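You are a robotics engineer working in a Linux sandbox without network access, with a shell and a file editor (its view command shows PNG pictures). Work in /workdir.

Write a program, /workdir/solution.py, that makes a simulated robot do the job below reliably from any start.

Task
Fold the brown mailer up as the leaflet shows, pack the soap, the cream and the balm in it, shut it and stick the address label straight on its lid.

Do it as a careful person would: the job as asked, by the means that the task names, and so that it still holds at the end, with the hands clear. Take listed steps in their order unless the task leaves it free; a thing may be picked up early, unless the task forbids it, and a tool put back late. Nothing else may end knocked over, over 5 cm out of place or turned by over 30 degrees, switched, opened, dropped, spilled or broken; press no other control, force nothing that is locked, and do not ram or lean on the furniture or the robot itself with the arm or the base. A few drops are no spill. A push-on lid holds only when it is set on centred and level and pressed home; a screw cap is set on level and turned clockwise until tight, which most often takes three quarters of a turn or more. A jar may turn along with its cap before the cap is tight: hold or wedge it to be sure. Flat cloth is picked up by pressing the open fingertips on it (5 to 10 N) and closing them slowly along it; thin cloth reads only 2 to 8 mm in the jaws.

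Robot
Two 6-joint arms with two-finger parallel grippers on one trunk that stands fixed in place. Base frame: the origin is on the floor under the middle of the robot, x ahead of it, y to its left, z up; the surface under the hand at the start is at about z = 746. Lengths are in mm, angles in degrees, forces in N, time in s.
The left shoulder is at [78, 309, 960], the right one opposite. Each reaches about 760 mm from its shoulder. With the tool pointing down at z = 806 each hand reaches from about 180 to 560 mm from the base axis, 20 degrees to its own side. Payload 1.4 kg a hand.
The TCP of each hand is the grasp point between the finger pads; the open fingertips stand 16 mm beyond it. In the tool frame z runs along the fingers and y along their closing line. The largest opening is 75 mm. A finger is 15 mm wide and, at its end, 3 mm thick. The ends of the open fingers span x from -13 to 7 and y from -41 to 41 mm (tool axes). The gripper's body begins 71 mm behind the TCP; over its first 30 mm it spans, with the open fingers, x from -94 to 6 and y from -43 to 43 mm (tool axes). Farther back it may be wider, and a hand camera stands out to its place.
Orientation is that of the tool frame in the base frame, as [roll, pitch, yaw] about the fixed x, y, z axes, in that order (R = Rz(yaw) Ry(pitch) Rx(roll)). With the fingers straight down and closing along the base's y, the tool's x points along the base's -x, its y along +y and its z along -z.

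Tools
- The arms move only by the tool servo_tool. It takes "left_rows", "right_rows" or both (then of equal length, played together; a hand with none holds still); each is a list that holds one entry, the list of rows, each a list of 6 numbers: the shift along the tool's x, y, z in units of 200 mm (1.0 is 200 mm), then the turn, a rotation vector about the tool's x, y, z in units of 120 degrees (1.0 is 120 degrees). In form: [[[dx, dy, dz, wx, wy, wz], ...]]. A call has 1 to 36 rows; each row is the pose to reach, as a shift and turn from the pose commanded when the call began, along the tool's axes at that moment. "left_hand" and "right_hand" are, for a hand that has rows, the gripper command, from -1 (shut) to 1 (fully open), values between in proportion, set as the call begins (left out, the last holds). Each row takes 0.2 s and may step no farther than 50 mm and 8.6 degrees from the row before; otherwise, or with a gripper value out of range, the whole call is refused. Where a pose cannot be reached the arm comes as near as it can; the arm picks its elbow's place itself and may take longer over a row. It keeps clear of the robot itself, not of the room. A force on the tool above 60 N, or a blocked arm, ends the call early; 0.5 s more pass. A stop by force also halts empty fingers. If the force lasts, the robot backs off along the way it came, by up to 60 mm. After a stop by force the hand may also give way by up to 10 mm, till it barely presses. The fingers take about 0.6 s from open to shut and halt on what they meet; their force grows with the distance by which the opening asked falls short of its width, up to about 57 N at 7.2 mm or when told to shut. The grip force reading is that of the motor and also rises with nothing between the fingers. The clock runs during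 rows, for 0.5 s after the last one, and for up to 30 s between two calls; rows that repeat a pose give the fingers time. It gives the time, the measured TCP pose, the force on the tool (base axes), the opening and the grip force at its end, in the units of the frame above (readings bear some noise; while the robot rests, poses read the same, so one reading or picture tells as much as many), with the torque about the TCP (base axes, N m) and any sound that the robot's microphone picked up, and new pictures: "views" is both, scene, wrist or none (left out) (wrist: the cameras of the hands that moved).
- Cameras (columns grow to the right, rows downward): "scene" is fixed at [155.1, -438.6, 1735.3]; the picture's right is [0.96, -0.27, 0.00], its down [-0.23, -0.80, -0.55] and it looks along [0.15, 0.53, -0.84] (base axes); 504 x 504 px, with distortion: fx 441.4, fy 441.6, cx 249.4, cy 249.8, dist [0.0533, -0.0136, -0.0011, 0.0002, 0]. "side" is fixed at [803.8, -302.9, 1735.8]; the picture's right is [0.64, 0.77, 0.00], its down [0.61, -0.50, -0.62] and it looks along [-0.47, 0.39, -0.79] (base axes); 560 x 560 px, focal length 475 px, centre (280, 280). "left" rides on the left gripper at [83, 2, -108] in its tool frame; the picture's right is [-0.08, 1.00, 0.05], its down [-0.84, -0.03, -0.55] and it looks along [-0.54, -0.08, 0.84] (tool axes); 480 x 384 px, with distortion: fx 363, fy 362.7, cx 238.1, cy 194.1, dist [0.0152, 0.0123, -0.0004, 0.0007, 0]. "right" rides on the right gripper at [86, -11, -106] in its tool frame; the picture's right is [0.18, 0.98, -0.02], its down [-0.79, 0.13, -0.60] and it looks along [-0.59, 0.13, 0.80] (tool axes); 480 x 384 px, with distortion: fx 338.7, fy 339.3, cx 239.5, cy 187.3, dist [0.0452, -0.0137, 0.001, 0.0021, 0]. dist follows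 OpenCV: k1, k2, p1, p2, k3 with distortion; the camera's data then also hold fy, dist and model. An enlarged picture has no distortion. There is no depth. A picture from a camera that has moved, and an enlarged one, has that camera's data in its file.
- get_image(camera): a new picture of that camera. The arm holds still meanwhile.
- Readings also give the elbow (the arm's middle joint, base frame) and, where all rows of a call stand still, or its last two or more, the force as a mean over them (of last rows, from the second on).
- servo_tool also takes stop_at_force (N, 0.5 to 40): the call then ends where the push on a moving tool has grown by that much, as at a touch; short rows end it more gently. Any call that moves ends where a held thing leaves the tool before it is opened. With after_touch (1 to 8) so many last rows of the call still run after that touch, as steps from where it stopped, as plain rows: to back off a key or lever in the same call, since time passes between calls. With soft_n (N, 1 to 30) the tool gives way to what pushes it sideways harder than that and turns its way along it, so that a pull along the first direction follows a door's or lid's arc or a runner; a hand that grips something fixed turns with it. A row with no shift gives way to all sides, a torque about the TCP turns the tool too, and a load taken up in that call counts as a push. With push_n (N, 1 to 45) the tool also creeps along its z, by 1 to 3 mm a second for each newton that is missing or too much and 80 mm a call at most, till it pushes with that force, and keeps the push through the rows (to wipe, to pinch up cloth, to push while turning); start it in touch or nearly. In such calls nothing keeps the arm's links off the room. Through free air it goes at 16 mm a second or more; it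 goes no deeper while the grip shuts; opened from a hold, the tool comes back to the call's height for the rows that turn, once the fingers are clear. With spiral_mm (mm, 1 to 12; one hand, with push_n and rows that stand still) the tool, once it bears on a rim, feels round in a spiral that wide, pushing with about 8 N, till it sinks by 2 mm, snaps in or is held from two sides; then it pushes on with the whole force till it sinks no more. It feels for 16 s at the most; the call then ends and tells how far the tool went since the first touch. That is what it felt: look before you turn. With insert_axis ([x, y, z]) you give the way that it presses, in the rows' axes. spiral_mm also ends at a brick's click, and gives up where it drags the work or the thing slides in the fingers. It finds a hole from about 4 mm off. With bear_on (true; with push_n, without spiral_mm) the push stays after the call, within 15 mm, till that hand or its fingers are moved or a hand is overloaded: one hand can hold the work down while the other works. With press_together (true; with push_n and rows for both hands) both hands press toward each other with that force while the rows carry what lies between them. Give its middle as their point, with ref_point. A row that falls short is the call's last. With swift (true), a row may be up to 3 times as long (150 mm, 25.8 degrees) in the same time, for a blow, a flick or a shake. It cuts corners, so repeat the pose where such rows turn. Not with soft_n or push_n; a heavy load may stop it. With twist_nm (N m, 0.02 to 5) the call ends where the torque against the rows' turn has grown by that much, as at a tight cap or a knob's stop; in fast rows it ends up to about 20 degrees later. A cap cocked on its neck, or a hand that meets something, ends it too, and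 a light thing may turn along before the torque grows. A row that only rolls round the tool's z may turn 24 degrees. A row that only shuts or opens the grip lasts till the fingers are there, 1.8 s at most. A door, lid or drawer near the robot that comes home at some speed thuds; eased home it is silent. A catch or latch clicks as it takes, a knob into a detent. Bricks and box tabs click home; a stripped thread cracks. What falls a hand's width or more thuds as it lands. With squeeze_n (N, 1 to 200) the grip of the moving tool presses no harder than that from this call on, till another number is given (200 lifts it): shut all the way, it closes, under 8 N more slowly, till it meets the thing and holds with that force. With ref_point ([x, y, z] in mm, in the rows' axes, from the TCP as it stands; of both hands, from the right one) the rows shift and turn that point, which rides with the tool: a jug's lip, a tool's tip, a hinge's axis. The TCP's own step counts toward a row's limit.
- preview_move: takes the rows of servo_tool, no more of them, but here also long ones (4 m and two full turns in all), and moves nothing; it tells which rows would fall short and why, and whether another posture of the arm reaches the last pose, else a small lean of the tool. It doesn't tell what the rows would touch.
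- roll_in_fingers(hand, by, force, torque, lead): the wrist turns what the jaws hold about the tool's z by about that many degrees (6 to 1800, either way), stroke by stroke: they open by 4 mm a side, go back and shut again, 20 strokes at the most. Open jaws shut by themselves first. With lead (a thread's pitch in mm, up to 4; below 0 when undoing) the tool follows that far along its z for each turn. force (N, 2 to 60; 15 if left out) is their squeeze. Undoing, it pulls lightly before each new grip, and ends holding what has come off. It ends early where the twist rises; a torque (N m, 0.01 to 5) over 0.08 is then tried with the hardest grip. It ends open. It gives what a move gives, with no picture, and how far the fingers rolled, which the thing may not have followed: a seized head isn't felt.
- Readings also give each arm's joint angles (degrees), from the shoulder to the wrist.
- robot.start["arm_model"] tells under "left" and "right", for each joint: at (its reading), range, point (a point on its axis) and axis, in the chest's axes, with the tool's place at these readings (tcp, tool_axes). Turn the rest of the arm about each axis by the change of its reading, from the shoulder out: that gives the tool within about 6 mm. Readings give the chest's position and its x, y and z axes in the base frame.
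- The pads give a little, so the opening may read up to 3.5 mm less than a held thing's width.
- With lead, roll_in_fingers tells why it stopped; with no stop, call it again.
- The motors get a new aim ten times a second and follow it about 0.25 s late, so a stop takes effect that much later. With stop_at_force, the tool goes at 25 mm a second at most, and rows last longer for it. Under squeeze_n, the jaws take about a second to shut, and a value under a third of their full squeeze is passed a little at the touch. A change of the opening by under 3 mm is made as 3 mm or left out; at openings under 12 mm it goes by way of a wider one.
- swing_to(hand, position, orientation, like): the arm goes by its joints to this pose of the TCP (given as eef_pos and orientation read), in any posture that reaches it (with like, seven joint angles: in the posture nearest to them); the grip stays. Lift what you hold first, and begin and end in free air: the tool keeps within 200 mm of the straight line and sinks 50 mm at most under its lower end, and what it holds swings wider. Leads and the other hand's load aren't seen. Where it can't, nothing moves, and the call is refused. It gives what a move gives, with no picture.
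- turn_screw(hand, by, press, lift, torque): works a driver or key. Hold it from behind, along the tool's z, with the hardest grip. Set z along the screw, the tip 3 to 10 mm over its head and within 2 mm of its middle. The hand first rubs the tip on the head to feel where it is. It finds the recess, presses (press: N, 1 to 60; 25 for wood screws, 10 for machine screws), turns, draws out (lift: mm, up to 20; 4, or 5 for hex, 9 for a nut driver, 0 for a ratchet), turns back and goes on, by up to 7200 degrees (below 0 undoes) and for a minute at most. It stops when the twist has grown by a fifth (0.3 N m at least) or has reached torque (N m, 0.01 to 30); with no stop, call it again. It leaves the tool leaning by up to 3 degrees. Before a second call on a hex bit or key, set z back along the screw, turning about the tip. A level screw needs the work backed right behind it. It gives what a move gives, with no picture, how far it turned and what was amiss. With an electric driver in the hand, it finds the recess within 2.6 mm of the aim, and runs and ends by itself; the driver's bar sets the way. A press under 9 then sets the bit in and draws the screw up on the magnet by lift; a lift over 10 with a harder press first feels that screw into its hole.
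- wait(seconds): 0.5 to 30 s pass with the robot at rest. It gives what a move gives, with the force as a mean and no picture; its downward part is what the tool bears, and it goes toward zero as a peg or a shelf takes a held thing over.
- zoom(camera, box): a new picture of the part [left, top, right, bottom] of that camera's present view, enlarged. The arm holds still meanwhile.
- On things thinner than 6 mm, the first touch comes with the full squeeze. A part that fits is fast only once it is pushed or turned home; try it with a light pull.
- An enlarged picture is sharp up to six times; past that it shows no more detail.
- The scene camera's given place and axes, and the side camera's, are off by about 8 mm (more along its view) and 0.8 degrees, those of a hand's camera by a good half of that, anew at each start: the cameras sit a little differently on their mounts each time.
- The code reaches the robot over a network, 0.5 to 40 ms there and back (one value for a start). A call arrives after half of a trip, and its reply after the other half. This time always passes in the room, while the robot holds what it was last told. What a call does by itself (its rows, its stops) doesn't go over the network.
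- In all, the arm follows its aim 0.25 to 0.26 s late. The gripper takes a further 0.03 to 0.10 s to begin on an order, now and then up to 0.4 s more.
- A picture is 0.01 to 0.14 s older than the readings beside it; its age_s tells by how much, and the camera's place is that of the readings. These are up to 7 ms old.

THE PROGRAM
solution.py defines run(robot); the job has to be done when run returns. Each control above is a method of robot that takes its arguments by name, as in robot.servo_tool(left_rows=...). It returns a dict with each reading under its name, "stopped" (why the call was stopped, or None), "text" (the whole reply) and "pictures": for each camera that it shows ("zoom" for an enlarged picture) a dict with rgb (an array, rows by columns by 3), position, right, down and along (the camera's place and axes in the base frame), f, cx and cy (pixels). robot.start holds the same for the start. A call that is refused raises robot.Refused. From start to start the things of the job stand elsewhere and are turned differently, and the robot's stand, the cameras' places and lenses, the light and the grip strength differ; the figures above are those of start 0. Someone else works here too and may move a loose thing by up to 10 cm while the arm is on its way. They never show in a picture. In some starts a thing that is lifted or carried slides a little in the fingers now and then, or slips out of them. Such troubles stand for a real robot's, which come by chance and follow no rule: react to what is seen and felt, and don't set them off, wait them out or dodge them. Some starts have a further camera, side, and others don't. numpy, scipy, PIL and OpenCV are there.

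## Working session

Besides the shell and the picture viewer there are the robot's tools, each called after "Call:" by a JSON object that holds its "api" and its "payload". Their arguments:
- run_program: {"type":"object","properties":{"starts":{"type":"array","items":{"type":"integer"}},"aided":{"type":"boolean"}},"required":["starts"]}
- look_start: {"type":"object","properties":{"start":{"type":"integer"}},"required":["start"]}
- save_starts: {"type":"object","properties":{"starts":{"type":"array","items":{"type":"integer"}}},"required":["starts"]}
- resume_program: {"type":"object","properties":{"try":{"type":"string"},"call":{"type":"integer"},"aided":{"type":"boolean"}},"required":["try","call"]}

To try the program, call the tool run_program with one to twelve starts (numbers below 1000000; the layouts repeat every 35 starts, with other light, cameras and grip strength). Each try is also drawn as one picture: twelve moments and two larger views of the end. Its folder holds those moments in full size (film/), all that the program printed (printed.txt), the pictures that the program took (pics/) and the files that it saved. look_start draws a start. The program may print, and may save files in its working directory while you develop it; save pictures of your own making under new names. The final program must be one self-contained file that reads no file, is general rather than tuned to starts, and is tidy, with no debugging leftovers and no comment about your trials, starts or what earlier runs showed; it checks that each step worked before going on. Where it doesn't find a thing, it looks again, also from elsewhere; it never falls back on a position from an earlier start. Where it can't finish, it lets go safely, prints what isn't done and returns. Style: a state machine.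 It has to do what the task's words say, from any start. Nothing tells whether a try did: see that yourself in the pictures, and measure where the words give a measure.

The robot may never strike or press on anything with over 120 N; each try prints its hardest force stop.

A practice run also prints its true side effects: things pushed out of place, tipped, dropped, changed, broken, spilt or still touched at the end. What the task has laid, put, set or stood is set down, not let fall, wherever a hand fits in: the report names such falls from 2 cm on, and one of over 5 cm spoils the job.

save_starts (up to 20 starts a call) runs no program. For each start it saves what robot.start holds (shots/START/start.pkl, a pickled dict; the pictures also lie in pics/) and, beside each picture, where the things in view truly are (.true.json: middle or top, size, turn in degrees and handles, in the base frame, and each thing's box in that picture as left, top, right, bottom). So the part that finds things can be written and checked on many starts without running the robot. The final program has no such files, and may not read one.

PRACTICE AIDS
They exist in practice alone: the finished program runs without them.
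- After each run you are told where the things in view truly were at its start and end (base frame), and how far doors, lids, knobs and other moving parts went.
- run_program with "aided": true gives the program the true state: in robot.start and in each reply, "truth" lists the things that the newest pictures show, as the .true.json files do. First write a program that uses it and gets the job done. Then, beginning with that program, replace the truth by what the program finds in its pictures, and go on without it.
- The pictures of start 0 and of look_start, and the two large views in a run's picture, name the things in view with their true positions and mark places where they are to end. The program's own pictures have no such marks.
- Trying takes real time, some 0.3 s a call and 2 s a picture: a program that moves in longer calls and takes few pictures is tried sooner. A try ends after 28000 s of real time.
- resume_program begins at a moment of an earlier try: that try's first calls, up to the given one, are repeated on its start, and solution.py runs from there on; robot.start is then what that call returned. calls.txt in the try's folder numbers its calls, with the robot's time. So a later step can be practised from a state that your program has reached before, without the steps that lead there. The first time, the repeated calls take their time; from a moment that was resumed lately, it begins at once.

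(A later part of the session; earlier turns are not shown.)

```bash
cd /workdir && cat > solution.py <<'EOF'
def run(robot):
    out, t, sign = [], [robot.start["clock"]], [1]
    def ask(w):
        sign[0] *= -1
        r = robot.servo_tool(left_rows=[[[0, 0, 0, 0, 0, 0]] * 2], left_hand=w / 37.5 - 1)
        out.append("%.1f>%.1f/%.1f%s(%.1f)" % (w, r["left_grip_width"], r["left_grip_force"], r.get("heard") or "", r["clock"] - t[0]) + ("!" if r["stopped"] else ""))
        t[0] = r["clock"]
        return r["left_grip_width"], r["left_grip_force"]
    w = robot.start["left_grip_width"]
    for slack, step in ((0.2, 0.6), (0.2, 0.6), (1.0, 0.6), (0.2, 0.9), (1.5, 0.6), (0.2, 0.6), (0.5, 0.4), (0.2, 1.2)):
        w, f = ask(w + slack)
        for _ in range(6):
            w, f = ask(w - step)
            if f > 2:
                break
        print(*out)
        out.clear()
EOF
```

```text
(no output)
```

Call:
{"api": "resume_program", "payload": {"try": "111_start263", "call": 342}}

```text
start 263: the program ran to its end; ended at 708 s after 56 calls; force stops 0; side effects: order balm broken; order is still touched; picture: runs/115_start263/film.png
truly, at the start (base frame, mm): brown mailer middle [459.0, 63.0, 750.0], turned -119.0 degrees; soap middle [468.0, 531.0, 763.0], turned 107.0 degrees; brown mailer inside top [462.0, 61.0, 751.0], turned -119.0 degrees; cream middle [485.0, 451.0, 764.0], turned -150.0 degrees; balm middle [529.0, 373.0, 764.0], turned 99.0 degrees; address label middle [392.0, -375.0, 823.0], turned -119.0 degrees; brown mailer right front ear middle [324.0, 1.0, 750.0], turned to -0.0 degrees (shut 90.0, open 0.0); brown mailer right wall top middle [378.0, -81.0, 750.0], turned to 0.0 degrees (shut 90.0,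 open 0.0); brown mailer right inner wall middle [361.0, -111.0, 750.0], turned to 0.0 degrees (shut 90.0, open 0.0); brown mailer right outer wall middle [395.0, -51.0, 750.0], turned to -0.0 degrees (shut 90.0, open 0.0); brown mailer front wall middle [382.0, 106.0, 750.0], turned to 0.0 degrees (shut 90.0, open 0.0); brown mailer right back ear middle [475.0, -84.0, 750.0], turned to 0.0 degrees (shut 90.0, open 0.0); brown mailer back wall middle [535.0, 19.0, 750.0], turned to -0.0 degrees (shut 90.0, open 0.0); brown mailer left front ear middle [442.0, 210.0, 750.0], turned to -0.0 degrees (shut 90.0, open 0.0); brown mailer right lid wing middle [557.0, -119.0, 750.0], turned to 0.0 degrees (shut 90.0, open 0.0); brown mailer left outer wall middle [522.0, 176.0, 750.0], turned to -0.0 degrees (shut 90.0, open 0.0)
truly, at the end (base frame, mm): brown mailer middle [388.0, -35.0, 750.0], turned -47.0 degrees; soap middle [468.0, 531.0, 763.0], turned 107.0 degrees; brown mailer inside top [391.0, -32.0, 751.0], turned -47.0 degrees; cream middle [397.0, -20.0, 760.0], turned 131.0 degrees; balm middle [368.0, -45.0, 761.0], turned 131.0 degrees; address label middle [392.0, -375.0, 823.0], turned -119.0 degrees; brown mailer front wall middle [346.0, -73.0, 781.0], turned to 89.8 degrees (shut 90.0, open 0.0); brown mailer back wall middle [430.0, 4.0, 781.0], turned to 89.6 degrees (shut 90.0, open 0.0); brown mailer left outer wall middle [321.0, 38.0, 781.0], turned to 89.6 degrees (shut 90.0, open 0.0); brown mailer left wall top middle [323.0, 35.0, 813.0], turned to 80.8 degrees (shut 90.0, open 0.0); brown mailer right inner wall middle [450.0, -102.0, 783.0], turned to 97.5 degrees (shut 90.0, open 0.0); brown mailer right outer wall middle [455.0,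 -107.0, 781.0], turned to 89.6 degrees (shut 90.0, open 0.0); brown mailer right wall top middle [452.0, -105.0, 813.0], turned to 81.8 degrees (shut 90.0, open 0.0); brown mailer right back ear middle [476.0, -83.0, 780.0], turned to 89.5 degrees (shut 90.0, open 0.0); brown mailer lid middle [430.0, 4.0, 868.0], turned to 0.2 degrees (shut 90.0, open 0.0); brown mailer left lid wing middle [355.0, 85.0, 868.0], turned to 1.3 degrees (shut 90.0, open 0.0)
truly, parts that move: brown mailer right front ear turns from 90 (shut) to 0 (open) degrees: -0 at the start, -0 to -0 on the way, -0 at the end; brown mailer right wall top turns from 90 (shut) to 0 (open) degrees: 0 at the start, 0 to 81.8 on the way, 81.8 at the end; brown mailer right inner wall turns from 90 (shut) to 0 (open) degrees: 0 at the start, 0 to 97.5 on the way, 97.5 at the end; brown mailer right outer wall turns from 90 (shut) to 0 (open) degrees: -0 at the start, -0 to 89.6 on the way, 89.6 at the end; brown mailer front wall turns from 90 (shut) to 0 (open) degrees: 0 at the start, 0 to 90 on the way, 89.8 at the end; brown mailer right back ear turns from 90 (shut) to 0 (open) degrees: 0 at the start, 0 to 89.5 on the way, 89.5 at the end; brown mailer back wall turns from 90 (shut) to 0 (open) degrees: -0 at the start, -0 to 89.6 on the way, 89.6 at the end; brown mailer left front ear turns from 90 (shut) to 0 (open) degrees: -0 at the start, -0 to -0 on the way, -0 at the end
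18.4>19.5/0.3(1.5) 18.9>19.5/0.4(0.9) 18.9>19.5/0.2(1.0) 18.9>19.5/0.4(0.9) 18.9>19.5/0.1(0.9) 18.9>19.5/0.1(0.9) 18.9>19.5/0.1(0.9)
19.7>19.5/0.5(1.0) 18.9>19.5/0.3(0.9) 18.9>19.5/0.1(0.9) 18.9>19.5/0.2(0.9) 18.9>19.5/0.4(0.9) 18.9>19.5/0.3(0.9) 18.9>19.5/0.0(0.9)
20.5>19.5/0.2(1.0) 18.9>19.5/0.0(0.9) 18.9>19.5/0.3(0.9) 18.9>19.5/0.2(0.9) 18.9>19.5/0.4(0.9) 18.9>19.5/0.6(1.0) 18.9>19.5/0.5(0.9)
19.7>19.5/0.3(0.9) 18.6>19.5/0.1(0.9) 18.6>19.5/0.0(0.9) 18.6>19.5/0.2(0.9) 18.6>19.5/0.1(0.9) 18.6>19.5/0.1(1.0) 18.6>19.5/0.1(0.9)
21.0>19.5/0.1(0.9) 18.9>19.5/0.1(0.9) 18.9>19.5/0.0(0.9) 18.9>19.5/0.1(1.0) 18.9>19.5/0.1(0.9) 18.9>19.5/0.2(0.9) 18.9>19.5/0.0(0.9)
19.7>19.5/0.0(0.9) 18.9>19.5/0.1(0.9) 18.9>19.5/0.1(1.0) 18.9>19.5/0.0(0.9) 18.9>19.5/0.0(0.9) 18.9>19.5/0.0(0.9) 18.9>19.5/0.1(0.9)
20.0>19.5/0.0(0.9) 19.1>19.5/0.0(1.0) 19.1>19.5/0.1(0.9) 19.1>19.5/0.1(0.9) 19.1>19.5/0.1(0.9) 19.1>19.5/0.0(0.9) 19.1>19.5/0.1(0.9)
19.7>19.5/0.0(1.0) 18.3>19.5/0.1(0.9) 18.3>19.5/0.0(0.9) 18.3>19.5/0.1(0.9) 18.3>19.5/0.1(0.9) 18.3>19.5/0.0(0.9) 18.3>19.5/0.1(1.0)
```

```bash
cd /workdir && cp final_111.py solution.py; cat exp/sq4.py; python3 - <<'EOF'
import glob,re,pickle,numpy as np
E={'cream':[],'balm':[]}
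for d in sorted(glob.glob('runs/09[389]*')+glob.glob('runs/102*')):
    try: N=open(d+'/notes.txt').read(); log=pickle.load(open(d+'/log.pkl','rb'))
    except: continue
    for name in E:
        m=re.search(r'\[(\d+) \d+s\] gripped %s .*? w ([\d.]+)'%name,N)
        if not m: continue
        o=max(e['q']['left'][2] for e in log if int(m[1])-4<=e['n']<int(m[1]))
        if d[5:8] in('099','102'): E[name].append(round(float(m[2])-(o-17.3),1))
print({k:sorted(v) for k,v in E.items()})
EOF
```

```text
def main(robot):
    job=revive(Job,robot); hand='left'; arm=job.arms[hand]; s=robot.start; call=job.rig.call; last={}
    def spy(tool,**a):
        r=call(tool,**a); last.update(r); return r
    job.rig.call=spy
    def R():
        s='%.1f/%.0f%s'%(arm.opening,last['left_grip_force'],job.rig.heard); job.rig.heard=''; return s
    for a in job.arms.values(): a.read(s); a.restart()
    low=shifted(arm.pose,1*EZ); home=shifted(low,4*EZ); arm.rows([low]*9,[-18*EZ]*9)
    t=s['clock']; job.shove(hand,[low]*2+[home]*6,[-k*EZ for k in [8]+[0]*7]); print('first',R(),'%.1fs'%(last['clock']-t))
    w=arm.opening; job.rig.grip(hand,w+17,squeeze_n=200); job.rig.settle(hand,last); out=[]
    for i in range(24):
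        job.rig.play({hand:[home]*2},{hand:w+24},squeeze_n=200); job.rig.play({hand:[home]*2},{hand:w+17+0.37*(i%6)},squeeze_n=200); a=arm.opening
        job.shove(hand,[low]*4,[-k*EZ for k in (2,10,18,18)])
        job.rig.play({hand:[low]*6},{hand:0},{hand:[-18*EZ]},squeeze_n=4); b=arm.opening; t=last['clock']
        job.shove(hand,[low]*2+[home]*6,[-k*EZ for k in [8]+[0]*7]); out.append('%.1f>%.1f>%s(%.1f)'%(a-w,b-w,R(),last['clock']-t)); w=arm.opening
        if w<14: break
    print(*out)
{'cream': [-1.7, -1.2, -1.2, -1.0, -1.0, -0.9, -0.9, -0.9, -0.9, -0.7, -0.4, 0.1], 'balm': [-0.9, -0.9, -0.9, -0.7, -0.7, -0.7, -0.6, -0.4, -0.4, -0.1, -0.1, 0.0]}
```

```bash
cd /workdir && cmp solution.py final_111.py && echo same && ls && wc -l solution.py && ls src && grep -n "crack\|heard" src/*.py
```

```text
same
exp
final_100.py
final_111.py
pics
runs
shots
solution.py
src
src_064
src_072
src_079
src_080
src_082
src_088
src_089
src_091
src_093
src_099
src_100
src_111
start0
tools
view
3147 solution.py
a_kin.py
b_card.py
b_fit.py
c_rig.py
d_plan.py
e_survey.py
f_moves.py
g_sight.py
h_walls.py
i_sides.py
j_pack.py
k_lid.py
m_label.py
n_job.py
z_dev.py
src/c_rig.py:243:        self.heard = ""
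src/c_rig.py:250:        self.heard += " ".join(str(v) for k, v in reply.items() if "sound" in k or "heard" in k)
src/i_sides.py:168:            if arm.opening < 9.8 + 0.3 * attempt and self.rig.heard.count("click") < 2:
src/i_sides.py:176:            if self.rig.heard.count("click") > 1:
src/i_sides.py:179:        if "click" not in self.rig.heard:
src/i_sides.py:183:        self.rig.heard = ""
src/k_lid.py:232:            st(self, "pressed", hand); note(self.rig.heard, tr("lid", "tuck flap"))  # TRACE
src/n_job.py:246:        self.rig.heard = ""
src/n_job.py:248:        if "crack" in self.rig.heard:
```

```bash
cd /workdir && cat src/j_pack.py
```

```text
from i_sides import *  # DEV


# ---------------------------------------------------------------- the goods

# Each lies across the box: how far back, and how the hand is rolled to clear the walls and the lid.
BERTHS = {"cream": (14, -8), "balm": (-18, -1), "soap": (-4, -6)}
GRIP_HEIGHT = 6
# What a hand carries: the poses that would put it back, and how it is held.
Burden = namedtuple("Burden", "way_back grip")


class Packer(SideFolder):

    def pick(self, name):
        """Take a carton across its width, slowly and lightly."""
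        hand, arm, carton = "left", self.arms["left"], self.goods[name]
        # The slim cartons show their length better than their width.
        width = 2 * (carton.half[1] if name == "soap" else 0.311 * carton.half[0])
        opening = min(width + 17.3, 75)

        def at(flip, lean, roll):
            axes = rot(EX, roll) @ rot(EY, lean) @ leaning(0, 0, 0)
            return carton.place @ placed(0, 0, flip) @ tip_pose((0, 0, GRIP_HEIGHT - carton.half[2]), axes)

        options = [(abs(b - 20) / 60 + abs(r) / 15, (f, b, r))
                   for f in (0, 180) for b in range(5, 51, 5) for r in range(-24, 25, 6)]
        del self.obstacles[name]
        try:
            flip, lean, roll = self.choose(hand, options, [(at, self.angles, opening)])
        finally:
            self.obstacles[name] = carton
        pose = at(flip, lean, roll)
        above = self.within_reach(hand, shifted(backed(pose, 25), 15 * EZ))
        self.go(hand, above, opening, [above])
        if not self.still_lies(name):
            raise Failure(f"the {name} has been moved")
        self.rig.line(hand, [pose], 40)
        if arm.pose[2, 3] < pose[2, 3] + 7:
            self.rig.grip(hand, 0, 9, squeeze_n=7) if name == "soap" else self.ease_shut(hand)
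        st(self, "gripped " + name, hand); note(lab(name))  # TRACE
        if not width / 2 - 2 < arm.opening < width + 10:
            self.rig.line(hand, [pose, pose, above], 60, opening)
            raise Failure(f"the {name} is not in the fingers")
        del self.obstacles[name]
        reach = carton.half[0] - carton.half[1]
        arm.load = [(*p, np.hypot(*carton.half[1:]) + 3)
                    for p in apply(inv(pose) @ carton.place, np.linspace(-reach * EX, reach * EX, 4))]
        self.burdens[hand] = Burden([above, pose], lean)
        self.rig.line(hand, [above], 60)
        self.check_carton(name)

    def ease_shut(self, hand):
        """Jaws that have met resistance go on more softly, so the tips drag on the board as they begin to shut."""
        pose = self.arms[hand].goal
        low = shifted(pose, -4 * EZ)
        self.shove(hand, [low] * 4, [-k * EZ for k in (2, 10, 18, 18)])
        self.rig.play({hand: [low] * 6}, {hand: 0}, {hand: [-18 * EZ]}, squeeze_n=4)
        st(self, "stalled", hand)  # TRACE
        self.shove(hand, [low] * 2 + [pose] * 6, [-k * EZ for k in [8] + [0] * 7])

    def check_carton(self, name):
        if self.arms["left"].opening < 10:
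            self.unload("left", 0)
            raise Failure(f"the {name} has slipped out of the fingers")

    def unload(self, hand, opening):
        del self.burdens[hand]
        self.arms[hand].load = []
        self.rig.grip(hand, opening, 3, squeeze_n=200)

    def put_back(self, hand):
        above, pose = self.burdens[hand].way_back
        self.go(hand, above, None, [pose], 40)
        self.unload(hand, self.arms[hand].opening + 14)
        self.rig.line(hand, [above], 60)

    def stow(self, name):
        """Set the carton down in the box. The soap lies on the other two."""
        hand, arm = "left", self.arms["left"]
        floor = THICK + (name == "soap") * CARTON_HEIGHT
        u, roll = BERTHS[name]
        axes = rot(EX, roll) @ rot(EY, self.burdens[hand].grip) @ leaning(0, 0, 0)
        pose = self.place @ placed(u, 0, 90) @ tip_pose((0, 0, floor + GRIP_HEIGHT), axes)
        above = shifted(pose, (HEIGHT + 30 - floor) * (EZ + math.tan(math.radians(roll)) * self.place[:3, 0]))
        self.go(hand, above, None, [above] * 6)
        st(self, "above", hand); note(lab(name))  # TRACE
        self.check_carton(name)
        self.shove(hand, [shifted(pose, 10 * EZ), pose, pose, pose], [-k * EZ for k in (0, 0, 1.5, 1.5)], 50)
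        st(self, "down", hand); note(lab(name))  # TRACE
        if arm.pose[2, 3] > pose[2, 3] + 16:
            self.rig.line(hand, [above], 80)
            raise Failure(f"the {name} does not go down into the box")
        self.unload(hand, arm.opening + 7)
        self.rig.line(hand, [above], 80)
        st(self, "out", hand); note(lab(name))  # TRACE
```

```bash
cd /workdir && cat src/n_job.py
```

```text
from m_label import *  # DEV


# ---------------------------------------------------------------- the job

# Room (mm) that the flat blank should keep from each thing, and how much that matters.
ELBOW_ROOM = [("feeder", 12, 1.0), ("feeder", 70, 0.008), ("board", 14, 1.0), ("board", 45, 0.01), ("leaflet", 8, 1.0)]


class Job(Labeller):
    """The state machine. Each state does a step, checks it and names the state that follows."""

    TRIES = 6

    def __init__(self, robot):
        super().__init__(robot)
        self.state, self.visits = ("survey",), Counter()
        self.nearest, self.flaws = 0.0, []

    @property
    def troubles(self):
        """What ends a step as failed; that includes a fit that breaks down on a poor picture."""
        return Failure, self.rig.robot.Refused, ValueError, LookupError, cv2.error

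    def run(self):
        while self.state != ("done",) and self.visits[self.state] < self.TRIES:
            if enter(self): return  # TRACE
            self.visits[self.state] += 1
            try:
                if self.shaken and self.state != ("survey",):
                    free = [hand for hand in HANDS if hand not in self.burdens]
                    self.look(free[self.visits[self.state] % len(free)], "back", "lid")
                self.state = getattr(self, "state_" + self.state[0])(*self.state[1:])
            except self.troubles as trouble:
                print(f"{' '.join(self.state)}: {trouble}")
                if failed(self, trouble): return  # TRACE
                self.let_go()
        for hand in list(self.burdens):
            self.attempt(self.put_back, hand)
        self.let_go()
        if self.state != ("done",):
            self.flaws.append(f"the step '{' '.join(self.state)}' and all that follows it")
        print("Not done: " + "; ".join(self.flaws) if self.flaws else "The mailer is packed, shut and labelled.")

    def attempt(self, step, *args, **options):
        try:
            step(*args, **options)
        except self.troubles as trouble:
            print(f"letting go: {trouble}")

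    def let_go(self):
        """Free the hands of the mailer and draw them back. What they carry stays in them."""
        for hand in sorted(HANDS, key=lambda h: h in self.holds):
            self.attempt(self.release, hand)
            if hand not in self.burdens:
                self.attempt(self.rig.grip, hand, max(self.arms[hand].opening + 8, 26), squeeze_n=200)
            self.attempt(self.park, hand)
        self.angles.update(bottom=0.0, front=self.angles["front"] + self.angles["bottom"])
        self.shaken = True

    def crowding(self, spots, yaw, wishes=ELBOW_ROOM):
        """How badly the flat blank would lack room at each of these spots."""
        rim = cut_edges({})[0][::3] @ rot(EZ, yaw).T + spots[:, None]
        return 0.3 * np.maximum(self.nearest - spots[:, 0], 0) ** 2 + sum(
            weight * np.maximum(room - box_distance(rim, *self.obstacles[name]).min(1), 0) ** 2
            for name, room, weight in wishes)

    def folding_place(self):
        """Where the blank has room, both lying straight and turned for folding."""
        options = []
        for y in range(-150, 96, 5):
            spots = np.array([(x, y, 0) for x in range(370, 451, 5)])
            turned = np.array([turned_for_folding(x, y) for x in spots[:, 0]])
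            cost = (self.crowding(spots, 0) + self.crowding(turned[:, :3, 3], heading_of(turned[0]), ELBOW_ROOM[:-1])) / 2
            cost += ((spots[:, 0] - 400) / 25) ** 2 + ((y + 60) / 35) ** 2
            options.append((cost.min(), *spots[cost.argmin(), :2]))
        note("folding place", np.array(min(options)))  # TRACE
        return placed(*min(options)[1:], 0)

    def way_to(self, goal):
        """Places that lead the flat blank to the goal past its neighbours."""
        count = steps_between(self.place, goal, 100, 16)
        offsets = plan_grid((-60, -60), (61, 61), 6, 0).reshape(-1, 3)
        places = [blend(self.place, goal, i / count) for i in range(1, count)]
        costs = [self.crowding(p[:3, 3] + offsets, heading_of(p)) + (offsets ** 2).sum(1) / 100 for p in places]
        return [shifted(p, offsets[cost.argmin()]) for p, cost in zip(places, costs)] + [goal]

    def box_place(self, room, yaw, low, high, x=410):
        """A place for the box with this room to the feeder, between these bounds of y."""
        return placed(max(x, self.nearest - 45), np.clip(corners(self.obstacles["feeder"])[:, 1].max() + room, low, high), yaw)

    def closing_place(self):
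        """Far enough out for the left hand to come at the lid's wing from the front."""
        place, arm = self.box_place(210, 0, 15, 55), self.arms["left"]
        q = arm.posture(place @ inv(self.place) @ self.below_tuck("left", 78, 95, 34))[0]
        return shifted(place, np.clip(28 - plate_gap(arm, q, 26), 0, 16) * EX)

    def state_survey(self):
        for hand in HANDS:
            self.park(hand)
        if not self.find_blank():
            raise Failure("the blank is not in sight")
        x, y = self.place[:2, 3]
        self.obstacles = {"right": Block(placed(400, y - 530, 0), vec(400, 300, 80)),
                          "left": Block(placed(400, y + 530, 0), vec(400, 300, 30)),
                          "leaflet": Block(placed(x + 400, y, 0), vec(110, 400, 230))}
        self.calibrate("right")
        self.check_blank()
        self.recentre("right")
        anchor(self)  # TRACE
        self.nearest = self.place[0, 3] - 28
        self.find_label(self.beside("right"))
        self.park("right")
        self.calibrate("left")
        self.check_blank()
        self.find_leaflet("left")
        self.find_cartons(CARTONS, self.beside("left"))
        del self.obstacles["left"]
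        self.find_board()
        self.shaken = False
        self.look("left", "left inner", "lid")
        return "align",

    def state_align(self):
        goal, attempt = self.folding_place(), self.visits[self.state] - 1
        if steps_between(self.place, goal, 7 + 3 * attempt, 2.5 + attempt / 2) == 1:
            return "tip",
        # The fingers take the diagonal that turns the blank best, or the other one if that has not worked.
        ahead = (1 if heading_of(self.place) > 0 else -1) * (-1) ** (attempt in (2, 4))
        self.slide(vec(ahead * (DEPTH + 8), EAR_END + 3, 0), vec(ahead * 9, 16, 0), self.way_to(goal))
        self.park("right")
        self.look("left", "left inner", "lid")
        return self.state

    def state_tip(self):
        if self.angles["bottom"] > 8 or self.angles["front"] > 15:
            return "prop",
        if steps_between(self.place, self.folding_place(), 24, 5.5) > 1:
            self.let_go()
            del self.visits["align",]
            return "align",
        self.tip_up()
        self.look("left", "lid", "left wing")
        return ("prop",) if self.angles["bottom"] > 8 else self.state

    def state_prop(self):
        if self.angles["back"] > 30:
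            return "back",
        if self.angles["bottom"] + self.angles["front"] < 8:
            return "tip",
        self.raise_back()
        self.look("right", "lid", "right inner")
        return self.state

    def push_off(self):
        """If the blank has slipped toward the robot, push it off by the ears of its back wall."""
        goal = turned_for_folding(*self.folding_place()[:2, 3])
        way, yaw = min(goal[0, 3], 410) - self.place[0, 3], heading_of(self.place)
        if way < 25 or self.place[0, 3] > 377:
            return
        self.release("right")
        turn = np.clip(heading_of(goal) - yaw, -way / 4, way / 4)
        self.slide(vec(DEPTH - 4, 125, 12), -14 * EX, [placed(*self.place[:2, 3] + (way, 0), yaw + turn)], (1, -1, 1))
        self.park("right")
        self.look("left", "back", "left back ear", "left front ear")

    def state_back(self):
        if self.visits[self.state] not in (3, 5):
            self.push_off()
        if self.angles["back"] > 80:
            return "front",
        self.hold_flap(5)
        self.set_back()
        self.look("left", "back", "left back ear", "left front ear")
        return self.state

    def state_front(self):
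        if self.angles["front"] > 75:
            return "ear", "left", "back"
        if self.visits[self.state] > 2:
            self.release("right")
        self.hold_flap(-1)
        self.set_front()
        self.look("left", "back", "left back ear", "left front ear")
        return self.state

    def state_ear(self, side, wall):
        if self.angles[f"{side} {wall} ear"] > 88 - self.visits[self.state]:
            return ("ear", side, "front") if wall == "back" else ("flap", side)
        self.hold_flap() if side == "left" else self.take_side("left")
        self.fold_ear(side, wall)
        self.look(side, "back", side + " back ear", side + " front ear", side + " outer")
        return self.state

    def steady(self, side):
        """The other hand grips the box while this side's flap is folded."""
        if self.holds.get(other(side)) not in ("front", "side"):
            self.take_front("right", [{"back": 88}]) if side == "left" else self.take_side("left")
            self.look(side, "back", side + " top", side + " inner")

    def state_flap(self, side):
        if self.angles[side + " outer"] > 20:
            return "roll", side
        self.steady(side)
        self.raise_flap(side)
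        self.look(side, "back", side + " top", side + " inner")
        return self.state

    def state_roll(self, side):
        if side in self.walls:
            return ("swap",) if side == "left" else ("turn",)
        self.steady(side)
        if heading_of(self.place) > 8:
            self.carry(other(side), placed(max(self.place[0, 3], 405), self.place[1, 3] + 15, 0))
            self.look(side, "back", side + " top", side + " inner")
        if self.angles["back"] < 85:
            self.square_back(side)
            self.look(side, "back", side + " top", side + " inner")
        self.roll_flap(side)
        self.release(other(side))
        self.park(other(side))
        return self.state

    def state_swap(self):
        self.take_side("left")
        self.carry("left", self.box_place(340, 0, -60, min(self.place[1, 3] + 120, 150), 398))
        self.look("right", "back", "right back ear", "right front ear")
        return "ear", "right", "back"

    def state_turn(self):
        self.take_side("right")
        self.carry("right", self.box_place(210, 40, -30, 60, 385))
        self.release("right")
        self.park("right")
        self.look("left", "back")
        return "pick", "cream"

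    def state_pick(self, name):
        if self.visits["stow", name] and self.lies_inside(name):
            return "packed", name
        last = self.goods[name]
        way = [Block(blend(last.place, self.place, k), vec(90, 90, 0)) for k in (0.4, 0.75, 1)]
        self.find_cartons([name], self.around(last, 260) + [self.around(b, 440)[0] for b in way] + self.beside("left"))
        if steps_between(last.place, self.goods[name].place, 30, 360) > 1:
            self.find_cartons([name], self.around(self.goods[name], 260))
        self.rig.heard = ""
        self.pick(name)
        if "crack" in self.rig.heard:
            self.flaws.append(f"the carton of the {name} has been dented")
        return "stow", name

    def state_stow(self, name):
        if "left" in self.burdens:
            self.stow(name)
            self.look("left", "back")
        return "packed" if self.lies_inside(name) else "pick", name

    def state_packed(self, name):
        self.packed.append(name)
        self.obstacles.pop(name, None)
        rest = [n for n in CARTONS if n not in self.packed]
        return ("pick", rest[0]) if rest else ("face",)

    def state_face(self):
        self.take_side("right")
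        self.carry("right", self.box_place(175, 0, -40, 60))
        self.look("left", "lid", "left wing")
        return "wing", "left"

    def state_wing(self, side):
        wing = side + " wing"
        if self.angles[wing] > 93 - 2 * self.visits[self.state]:
            return ("wing", "right") if side == "left" else ("tuck",)
        self.take_side(other(side))
        if side in self.holds:
            self.release(side)
            self.park(side)
        if side == "right" and self.visits[self.state] == 1:
            self.carry("left", self.closing_place())
            self.look(side, "lid", wing)
        self.turn_wing(side) if self.angles[wing] < 35 else self.pinch_wing(side)
        self.look(side, "lid", wing, "tuck")
        return self.state

    def state_tuck(self):
        if self.angles["tuck"] > 28:
            return "lid",
        self.take_side("left")
        self.break_tuck("right")
        self.release("left")
        self.park("left")
        self.look("right", "lid", "tuck")
        return self.state

    def state_lid(self):
        if self.angles["lid"] + self.angles["back"] > 177:
            return "peel",
        if not self.tucked_in() and (self.angles["lid"] > 14 or steps_between(self.place, self.closing_place(), 22, 6) > 1):
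            return "reopen",
        self.visits.pop(("reopen",), None)
        self.make_way("left")
        self.shut_lid("right")
        self.park("left")
        self.look("right", "lid")
        return self.state if self.tucked_in() else ("reopen",)

    def state_reopen(self):
        if self.angles["lid"] > 14:
            shapes = [{"lid": a} for a in np.linspace(0, self.angles["lid"], 4)]
            self.hold("right", -15, [4 - WIDTH], 30, shapes, height=HEIGHT + THICK)
            self.raise_lid("left")
        elif self.place[0, 3] < 375 and self.visits[self.state] % 2:
            self.slide(vec(-DEPTH - 9, 72, 28), -16 * EX, [placed(400, self.place[1, 3], 0)], (1, -1, 1))
        elif steps_between(self.place, self.closing_place(), 22, 6) > 1:
            self.take_side("left")
            self.carry("left", self.closing_place())
        else:
            return "lid",
        self.let_go()
        return self.state

    def state_peel(self):
        if "right" in self.burdens:
            return "stick",
        self.find_label(self.around(self.label, 230) + self.beside("right"))
        grip, take_tilt, lay_tilt, turn = self.plan_label()
        if turn:
            self.slide(vec(DEPTH + 11, 70, 50), 14 * EX, [self.place @ placed(0, 0, turn)])
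            self.park("left")
            self.look("right", "lid")
            return self.state
        self.take_label(grip, take_tilt, lay_tilt)
        return "stick",

    def state_stick(self):
        if "right" in self.burdens:
            self.look("left", "lid")
            self.stick_label()
        return ("rub",) if self.label_on_lid() is not None else ("peel",)

    def state_rub(self):
        self.rub_label()
        self.look("right", "lid")
        off = self.label_on_lid()
        note("label off", off, lab(), lab("brown mailer"), tr("lid"))  # TRACE
        if off is None or np.hypot(*off[:2]) > 15 or abs(off[5]) > 6:
            self.flaws.append("the label is not straight in the middle of the lid")
        if self.angles["lid"] + self.angles["back"] < 174:
            self.flaws.append("the lid has come up again")
        return "done",


def run(robot):
    Job(robot).run()
```

```bash
cd /workdir && sed -n 150,420p src/c_rig.py
```

```text
            aim = self.chain.links(np.clip(q + lead, self.chain.low + 1, self.chain.high - 1))[0]
            step = gap(aims[-1], aim)
            excess = max(np.linalg.norm(step[:3]) / 49.5, np.linalg.norm(step[3:]) / 8.5)
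            aims.append(aim if excess <= 1 else blend(aims[-1], aim, 1 / excess))
        back, self.aim = inv(aims.pop(0)), aims[-1]
        return [[float(v) for v in np.r_[d[:3, 3] / 200, logrot(d[:3, :3]) / 120]] for d in (back @ a for a in aims)]

    def restart(self):
        self.aim, self.wanted, self.way = self.chain.links(self.q)[0], self.q, np.zeros(6)
        self.push = np.zeros(3)

    def view(self, picture):
        """The hand camera's picture, with its true pose and with the fingers masked."""
        view = View(picture)
        view.pose = self.pose @ self.eye()
        for s in (1, -1):
            for rim in ([(7, 16), (-7, 16), (7, -12), (-34, -12)], [(7, -12), (-34, -12), (7, -66), (-96, -50)]):
                corners = [(x, s * (self.opening / 2 + k * np.interp(z - 13 * (z < -20), FINGER_Z, FINGER_HALF)), z)
                           for x, z in rim for k in (0, 1)] + [(7, s * (self.opening / 2 + 23.3), -53)] * (rim[0][1] < 0)
                hull = cv2.convexHull(np.round(view.project(np.array(corners), self.eye())).astype(np.int32))
                cv2.fillConvexPoly(view.free, hull, 0)
        body = [(x, y, z) for x in (7, -96) for y in (-62, 62) for z in (-60, -80)]
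        cv2.fillConvexPoly(view.free, cv2.convexHull(view.project(np.array(body), self.eye()).astype(np.int32)), 0)
        view.free = cv2.erode(view.free, np.ones((7, 7) if self.outline else (31, 31)))
        return view

    def trace_fingers(self, views):
        """Find the outline of the shut fingers in pictures with different backgrounds."""
        view = views[0]
        light = cv2.GaussianBlur(np.median([v.layers[..., 0] for v in views], axis=0), (0, 0), 0.8)
        z = np.r_[np.arange(12, -10, -2.0), np.arange(-16, -48, -3.0)]
        half = np.interp(z, FINGER_Z, FINGER_HALF)
        places = np.vstack([np.c_[0 * z + 6.3, s * half, z] for s in (1, -1)] + [[6.1, 0, 15.6]] * 6)
        outward = np.vstack([np.tile(s * EY, (len(z), 1)) for s in (1, -1)] + [unit(EX + EZ)] * 6)
        px = view.project(places, self.mount)
        across = unit(view.project(places + outward, self.mount) - px)
        shifts = np.stack(np.meshgrid(np.arange(-30, 31), np.arange(-30, 31)), -1).reshape(-1, 1, 2)
        contrast = sample(light, px + shifts + 2 * across) - sample(light, px + shifts - 2 * across)
        px = px + shifts[np.argmax(contrast.sum(1))]
        offsets = np.arange(-9, 9.1, 0.5)
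        rise = np.gradient(np.exp(sample(light, px[:, None] + offsets[:, None] * across[:, None])), axis=1)
        offset, _ = peaks(offsets, rise / rise.max(), 8)
        self.outline = (view, places, across, px + offset[:, None] * across)

    def calibrate(self):
        """Fit the arm's errors to the camera poses that were measured against the blank."""
        def residual(e):
            parts = [root @ gap(seen, inv(place) @ self.true_pose(q, slack, e) @ self.eye(e))
                     for q, slack, place, seen, root in self.sights]
            if self.outline:
                view, places, across, found = self.outline
                parts.append(((view.project(places, self.eye(e)) - found) * across).sum(1) / 3)
            return np.concatenate(parts + [(e - ERROR_MEAN) / ERROR_SIGMA])

        count = 6 * len(self.sights)
        for _ in range(2):
            r = residual(self.errors)
            jac = np.stack([(residual(self.errors + d) - r) / 0.01 for d in 0.01 * np.eye(len(ERROR_MEAN))], 1)
            w = np.ones(len(r))
            for _ in range(8):
                step = -np.linalg.solve(jac.T @ (jac * w[:, None]), jac.T @ (w * r))
                misfit = ((r + jac @ step)[:count].reshape(-1, 6) ** 2).mean(1)
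                w[:count] = np.repeat(1 / (1 + misfit / 3), 6)
            self.errors = self.errors + step
        return misfit


def steps_between(a, b, shift, turn):
    d = gap(a, b)
    return max(1, math.ceil(np.linalg.norm(d[:3]) / shift), math.ceil(np.linalg.norm(d[3:]) / turn))


def through(start, poses, speed):
    """Row poses along straight lines through the given poses, at about speed mm/s."""
    path = []
    for a, b in zip([start] + list(poses), poses):
        n = steps_between(a, b, min(0.2 * speed, 42), 7.0)
        at_tip = frame(p=TIP)
        path += [blend(a @ at_tip, b @ at_tip, (i + 1) / n) @ inv(at_tip) for i in range(n)]
    return path


class Rig:
    """Both arms and the cameras, moved and read in the work frame."""

    def __init__(self, robot):
        self.robot = robot
        start = robot.start
        self.table = start["chest position"][2] - 210
        self.arms = {h: Arm(start, h, self.table) for h in HANDS}
        self.fixed = {c: View(p) for c, p in start["pictures"].items() if c not in HANDS}
        for view in self.fixed.values():
            view.pose = shifted(view.pose, -self.table * EZ)
        self.heard = ""

    def call(self, tool, **args):
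        reply = getattr(self.robot, tool)(**args)
        if "left_eef_pos" in reply:
            for arm in self.arms.values():
                arm.read(reply)
        self.heard += " ".join(str(v) for k, v in reply.items() if "sound" in k or "heard" in k)
        trace(self, tool, args, reply)  # TRACE
        return reply

    def play(self, paths, grips=None, pushes=None, **options):
        """Run row poses for one or both hands, with a push of the fingertips for each row."""
        count = max(len(p) for p in paths.values())
        paths = {h: p + p[-1:] * (count - len(p)) for h, p in paths.items()}
        pushes = {h: list((pushes or {}).get(h, [np.zeros(3)])) for h in paths}
        pushes = {h: p + p[-1:] * (count - len(p)) for h, p in pushes.items()}
        first, shortfalls = 0, 0
        for _ in range(count // 36 + 6):
            part = slice(first, min(first + 36, count))
            args = {h + "_rows": [self.arms[h].rows(p[part], pushes[h][part])] for h, p in paths.items()}
            for h, width in (grips or {}).items():
                args[h + "_hand"] = float(np.clip(width / 37.5 - 1, -1, 1))
            reply = self.call("servo_tool", **args, **options)
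            stopped = reply["stopped"] or ""
            short = "".join(str(text) for key, text in reply.items() if "out of reach" in key)
            for h in paths if stopped else ():
                self.arms[h].restart()
            for h in (h for h in HANDS if stopped and h not in paths):
                # A stop commands both hands to where they are, so the idle one has to take up its push again.
                goal, push = self.arms[h].goal, self.arms[h].push
                self.arms[h].restart()
                if push.any():
                    self.call("servo_tool", **{h + "_rows": [self.arms[h].rows([goal] * 3, [push] * 3)]})
            # Card that springs away from the fingers counts as lost; whoever carries checks the grip.
            blocked = stopped and "left the tool" not in stopped
            for h in paths if blocked or short else ():
                self.settle(h, reply)
            shortfalls += bool(short)
            if blocked or shortfalls > 1:
                break
            if stopped or short:
                row = re.search(r"row (\d+)", stopped or short)
                first = min(first + int(row[1]), part.stop) - 1 if row else part.stop - 1
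                continue
            for h in paths:
                if abs(self.arms[h].way[0]) == 1:
                    self.arms[h].slack = self.arms[h].way[0]
            first = part.stop
            if first == count:
                return
        raise Failure(f"a move of the {' and '.join(paths)} hand ended early")

    def settle(self, hand, reply):
        """After a call that ended early, command the hand to where it is."""
        self.arms[hand].restart()
        try:
            self.call("swing_to", hand=hand, position=list(reply[hand + "_eef_pos"]),
                      orientation=list(reply[hand + "_orientation"]))
        except self.robot.Refused:
            pass

    def line(self, hand, poses, speed=100, grip=None, push=(0, 0, 0), **options):
        path = through(self.arms[hand].goal, poses, speed)
        self.play({hand: path}, None if grip is None else {hand: grip}, {hand: [vec(*push)]}, **options)

    def press(self, hand, push, rows=3):
        arm = self.arms[hand]
        self.play({hand: [arm.goal] * rows}, None, {hand: np.linspace(arm.push, push, rows + 1)[1:]})

    def grip(self, hand, width, rows=3, **options):
        """Set the fingers. If that ends the call, the hand has given way, and they go on from there."""
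        try:
            self.play({hand: [self.arms[hand].goal] * rows}, {hand: width}, **options)
        except Failure:
            self.play({hand: [self.arms[hand].goal] * rows}, {hand: width}, **options)

    def sweep(self, hand, a, b):
        """Row poses from a to b: the fingertips go straight while the wrist turns the way its joints allow."""
        arm = self.arms[hand]
        qa, qb = arm.joints(a), arm.joints(b)
        pa, pb = apply(a, TIP), apply(b, TIP)
        n = steps_between(a, b, 40, 7.0)
        for _ in range(30):
            path = [tip_pose(pa + s * (pb - pa), arm.true_pose(qa + s * (qb - qa), 0.0)[:3, :3])
                    for s in np.arange(1, n + 1) / n]
            if arm.chain.margin(arm.posture(path)[0]).min() < 1:
                path = [arm.true_pose(qa + s * (qb - qa), 0.0) for s in np.arange(1, n + 1) / n]
            if all(steps_between(p, q, 44, 7.6) == 1 for p, q in zip([a] + path, path)):
                break
            n += 1 + n // 10
        return path

    def picture(self, camera):
        picture = self.call("get_image", camera=camera)["pictures"][camera]
        if camera in HANDS:
            return self.arms[camera].view(picture)
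        view = View(picture)
        view.pose = self.fixed[camera].pose
        return view

    def close_up(self, camera, points):
        """An enlarged picture from a fixed camera that takes in these points."""
        whole = self.fixed[camera]
        px = whole.project(points, whole.pose)
        size = np.array(whole.rgb.shape[1::-1])
        half = np.clip(0.5 * np.ptp(px, axis=0).max() + 6, size.min() / 12, size.min() / 2)
        middle = np.clip(0.5 * (px.min(0) + px.max(0)), half, size - half)
        box = [int(round(v)) for v in np.r_[middle - half, middle + half]]
        view = View(self.call("zoom", camera=camera, box=box)["pictures"]["zoom"])
        view.pose = whole.pose
        return view
```

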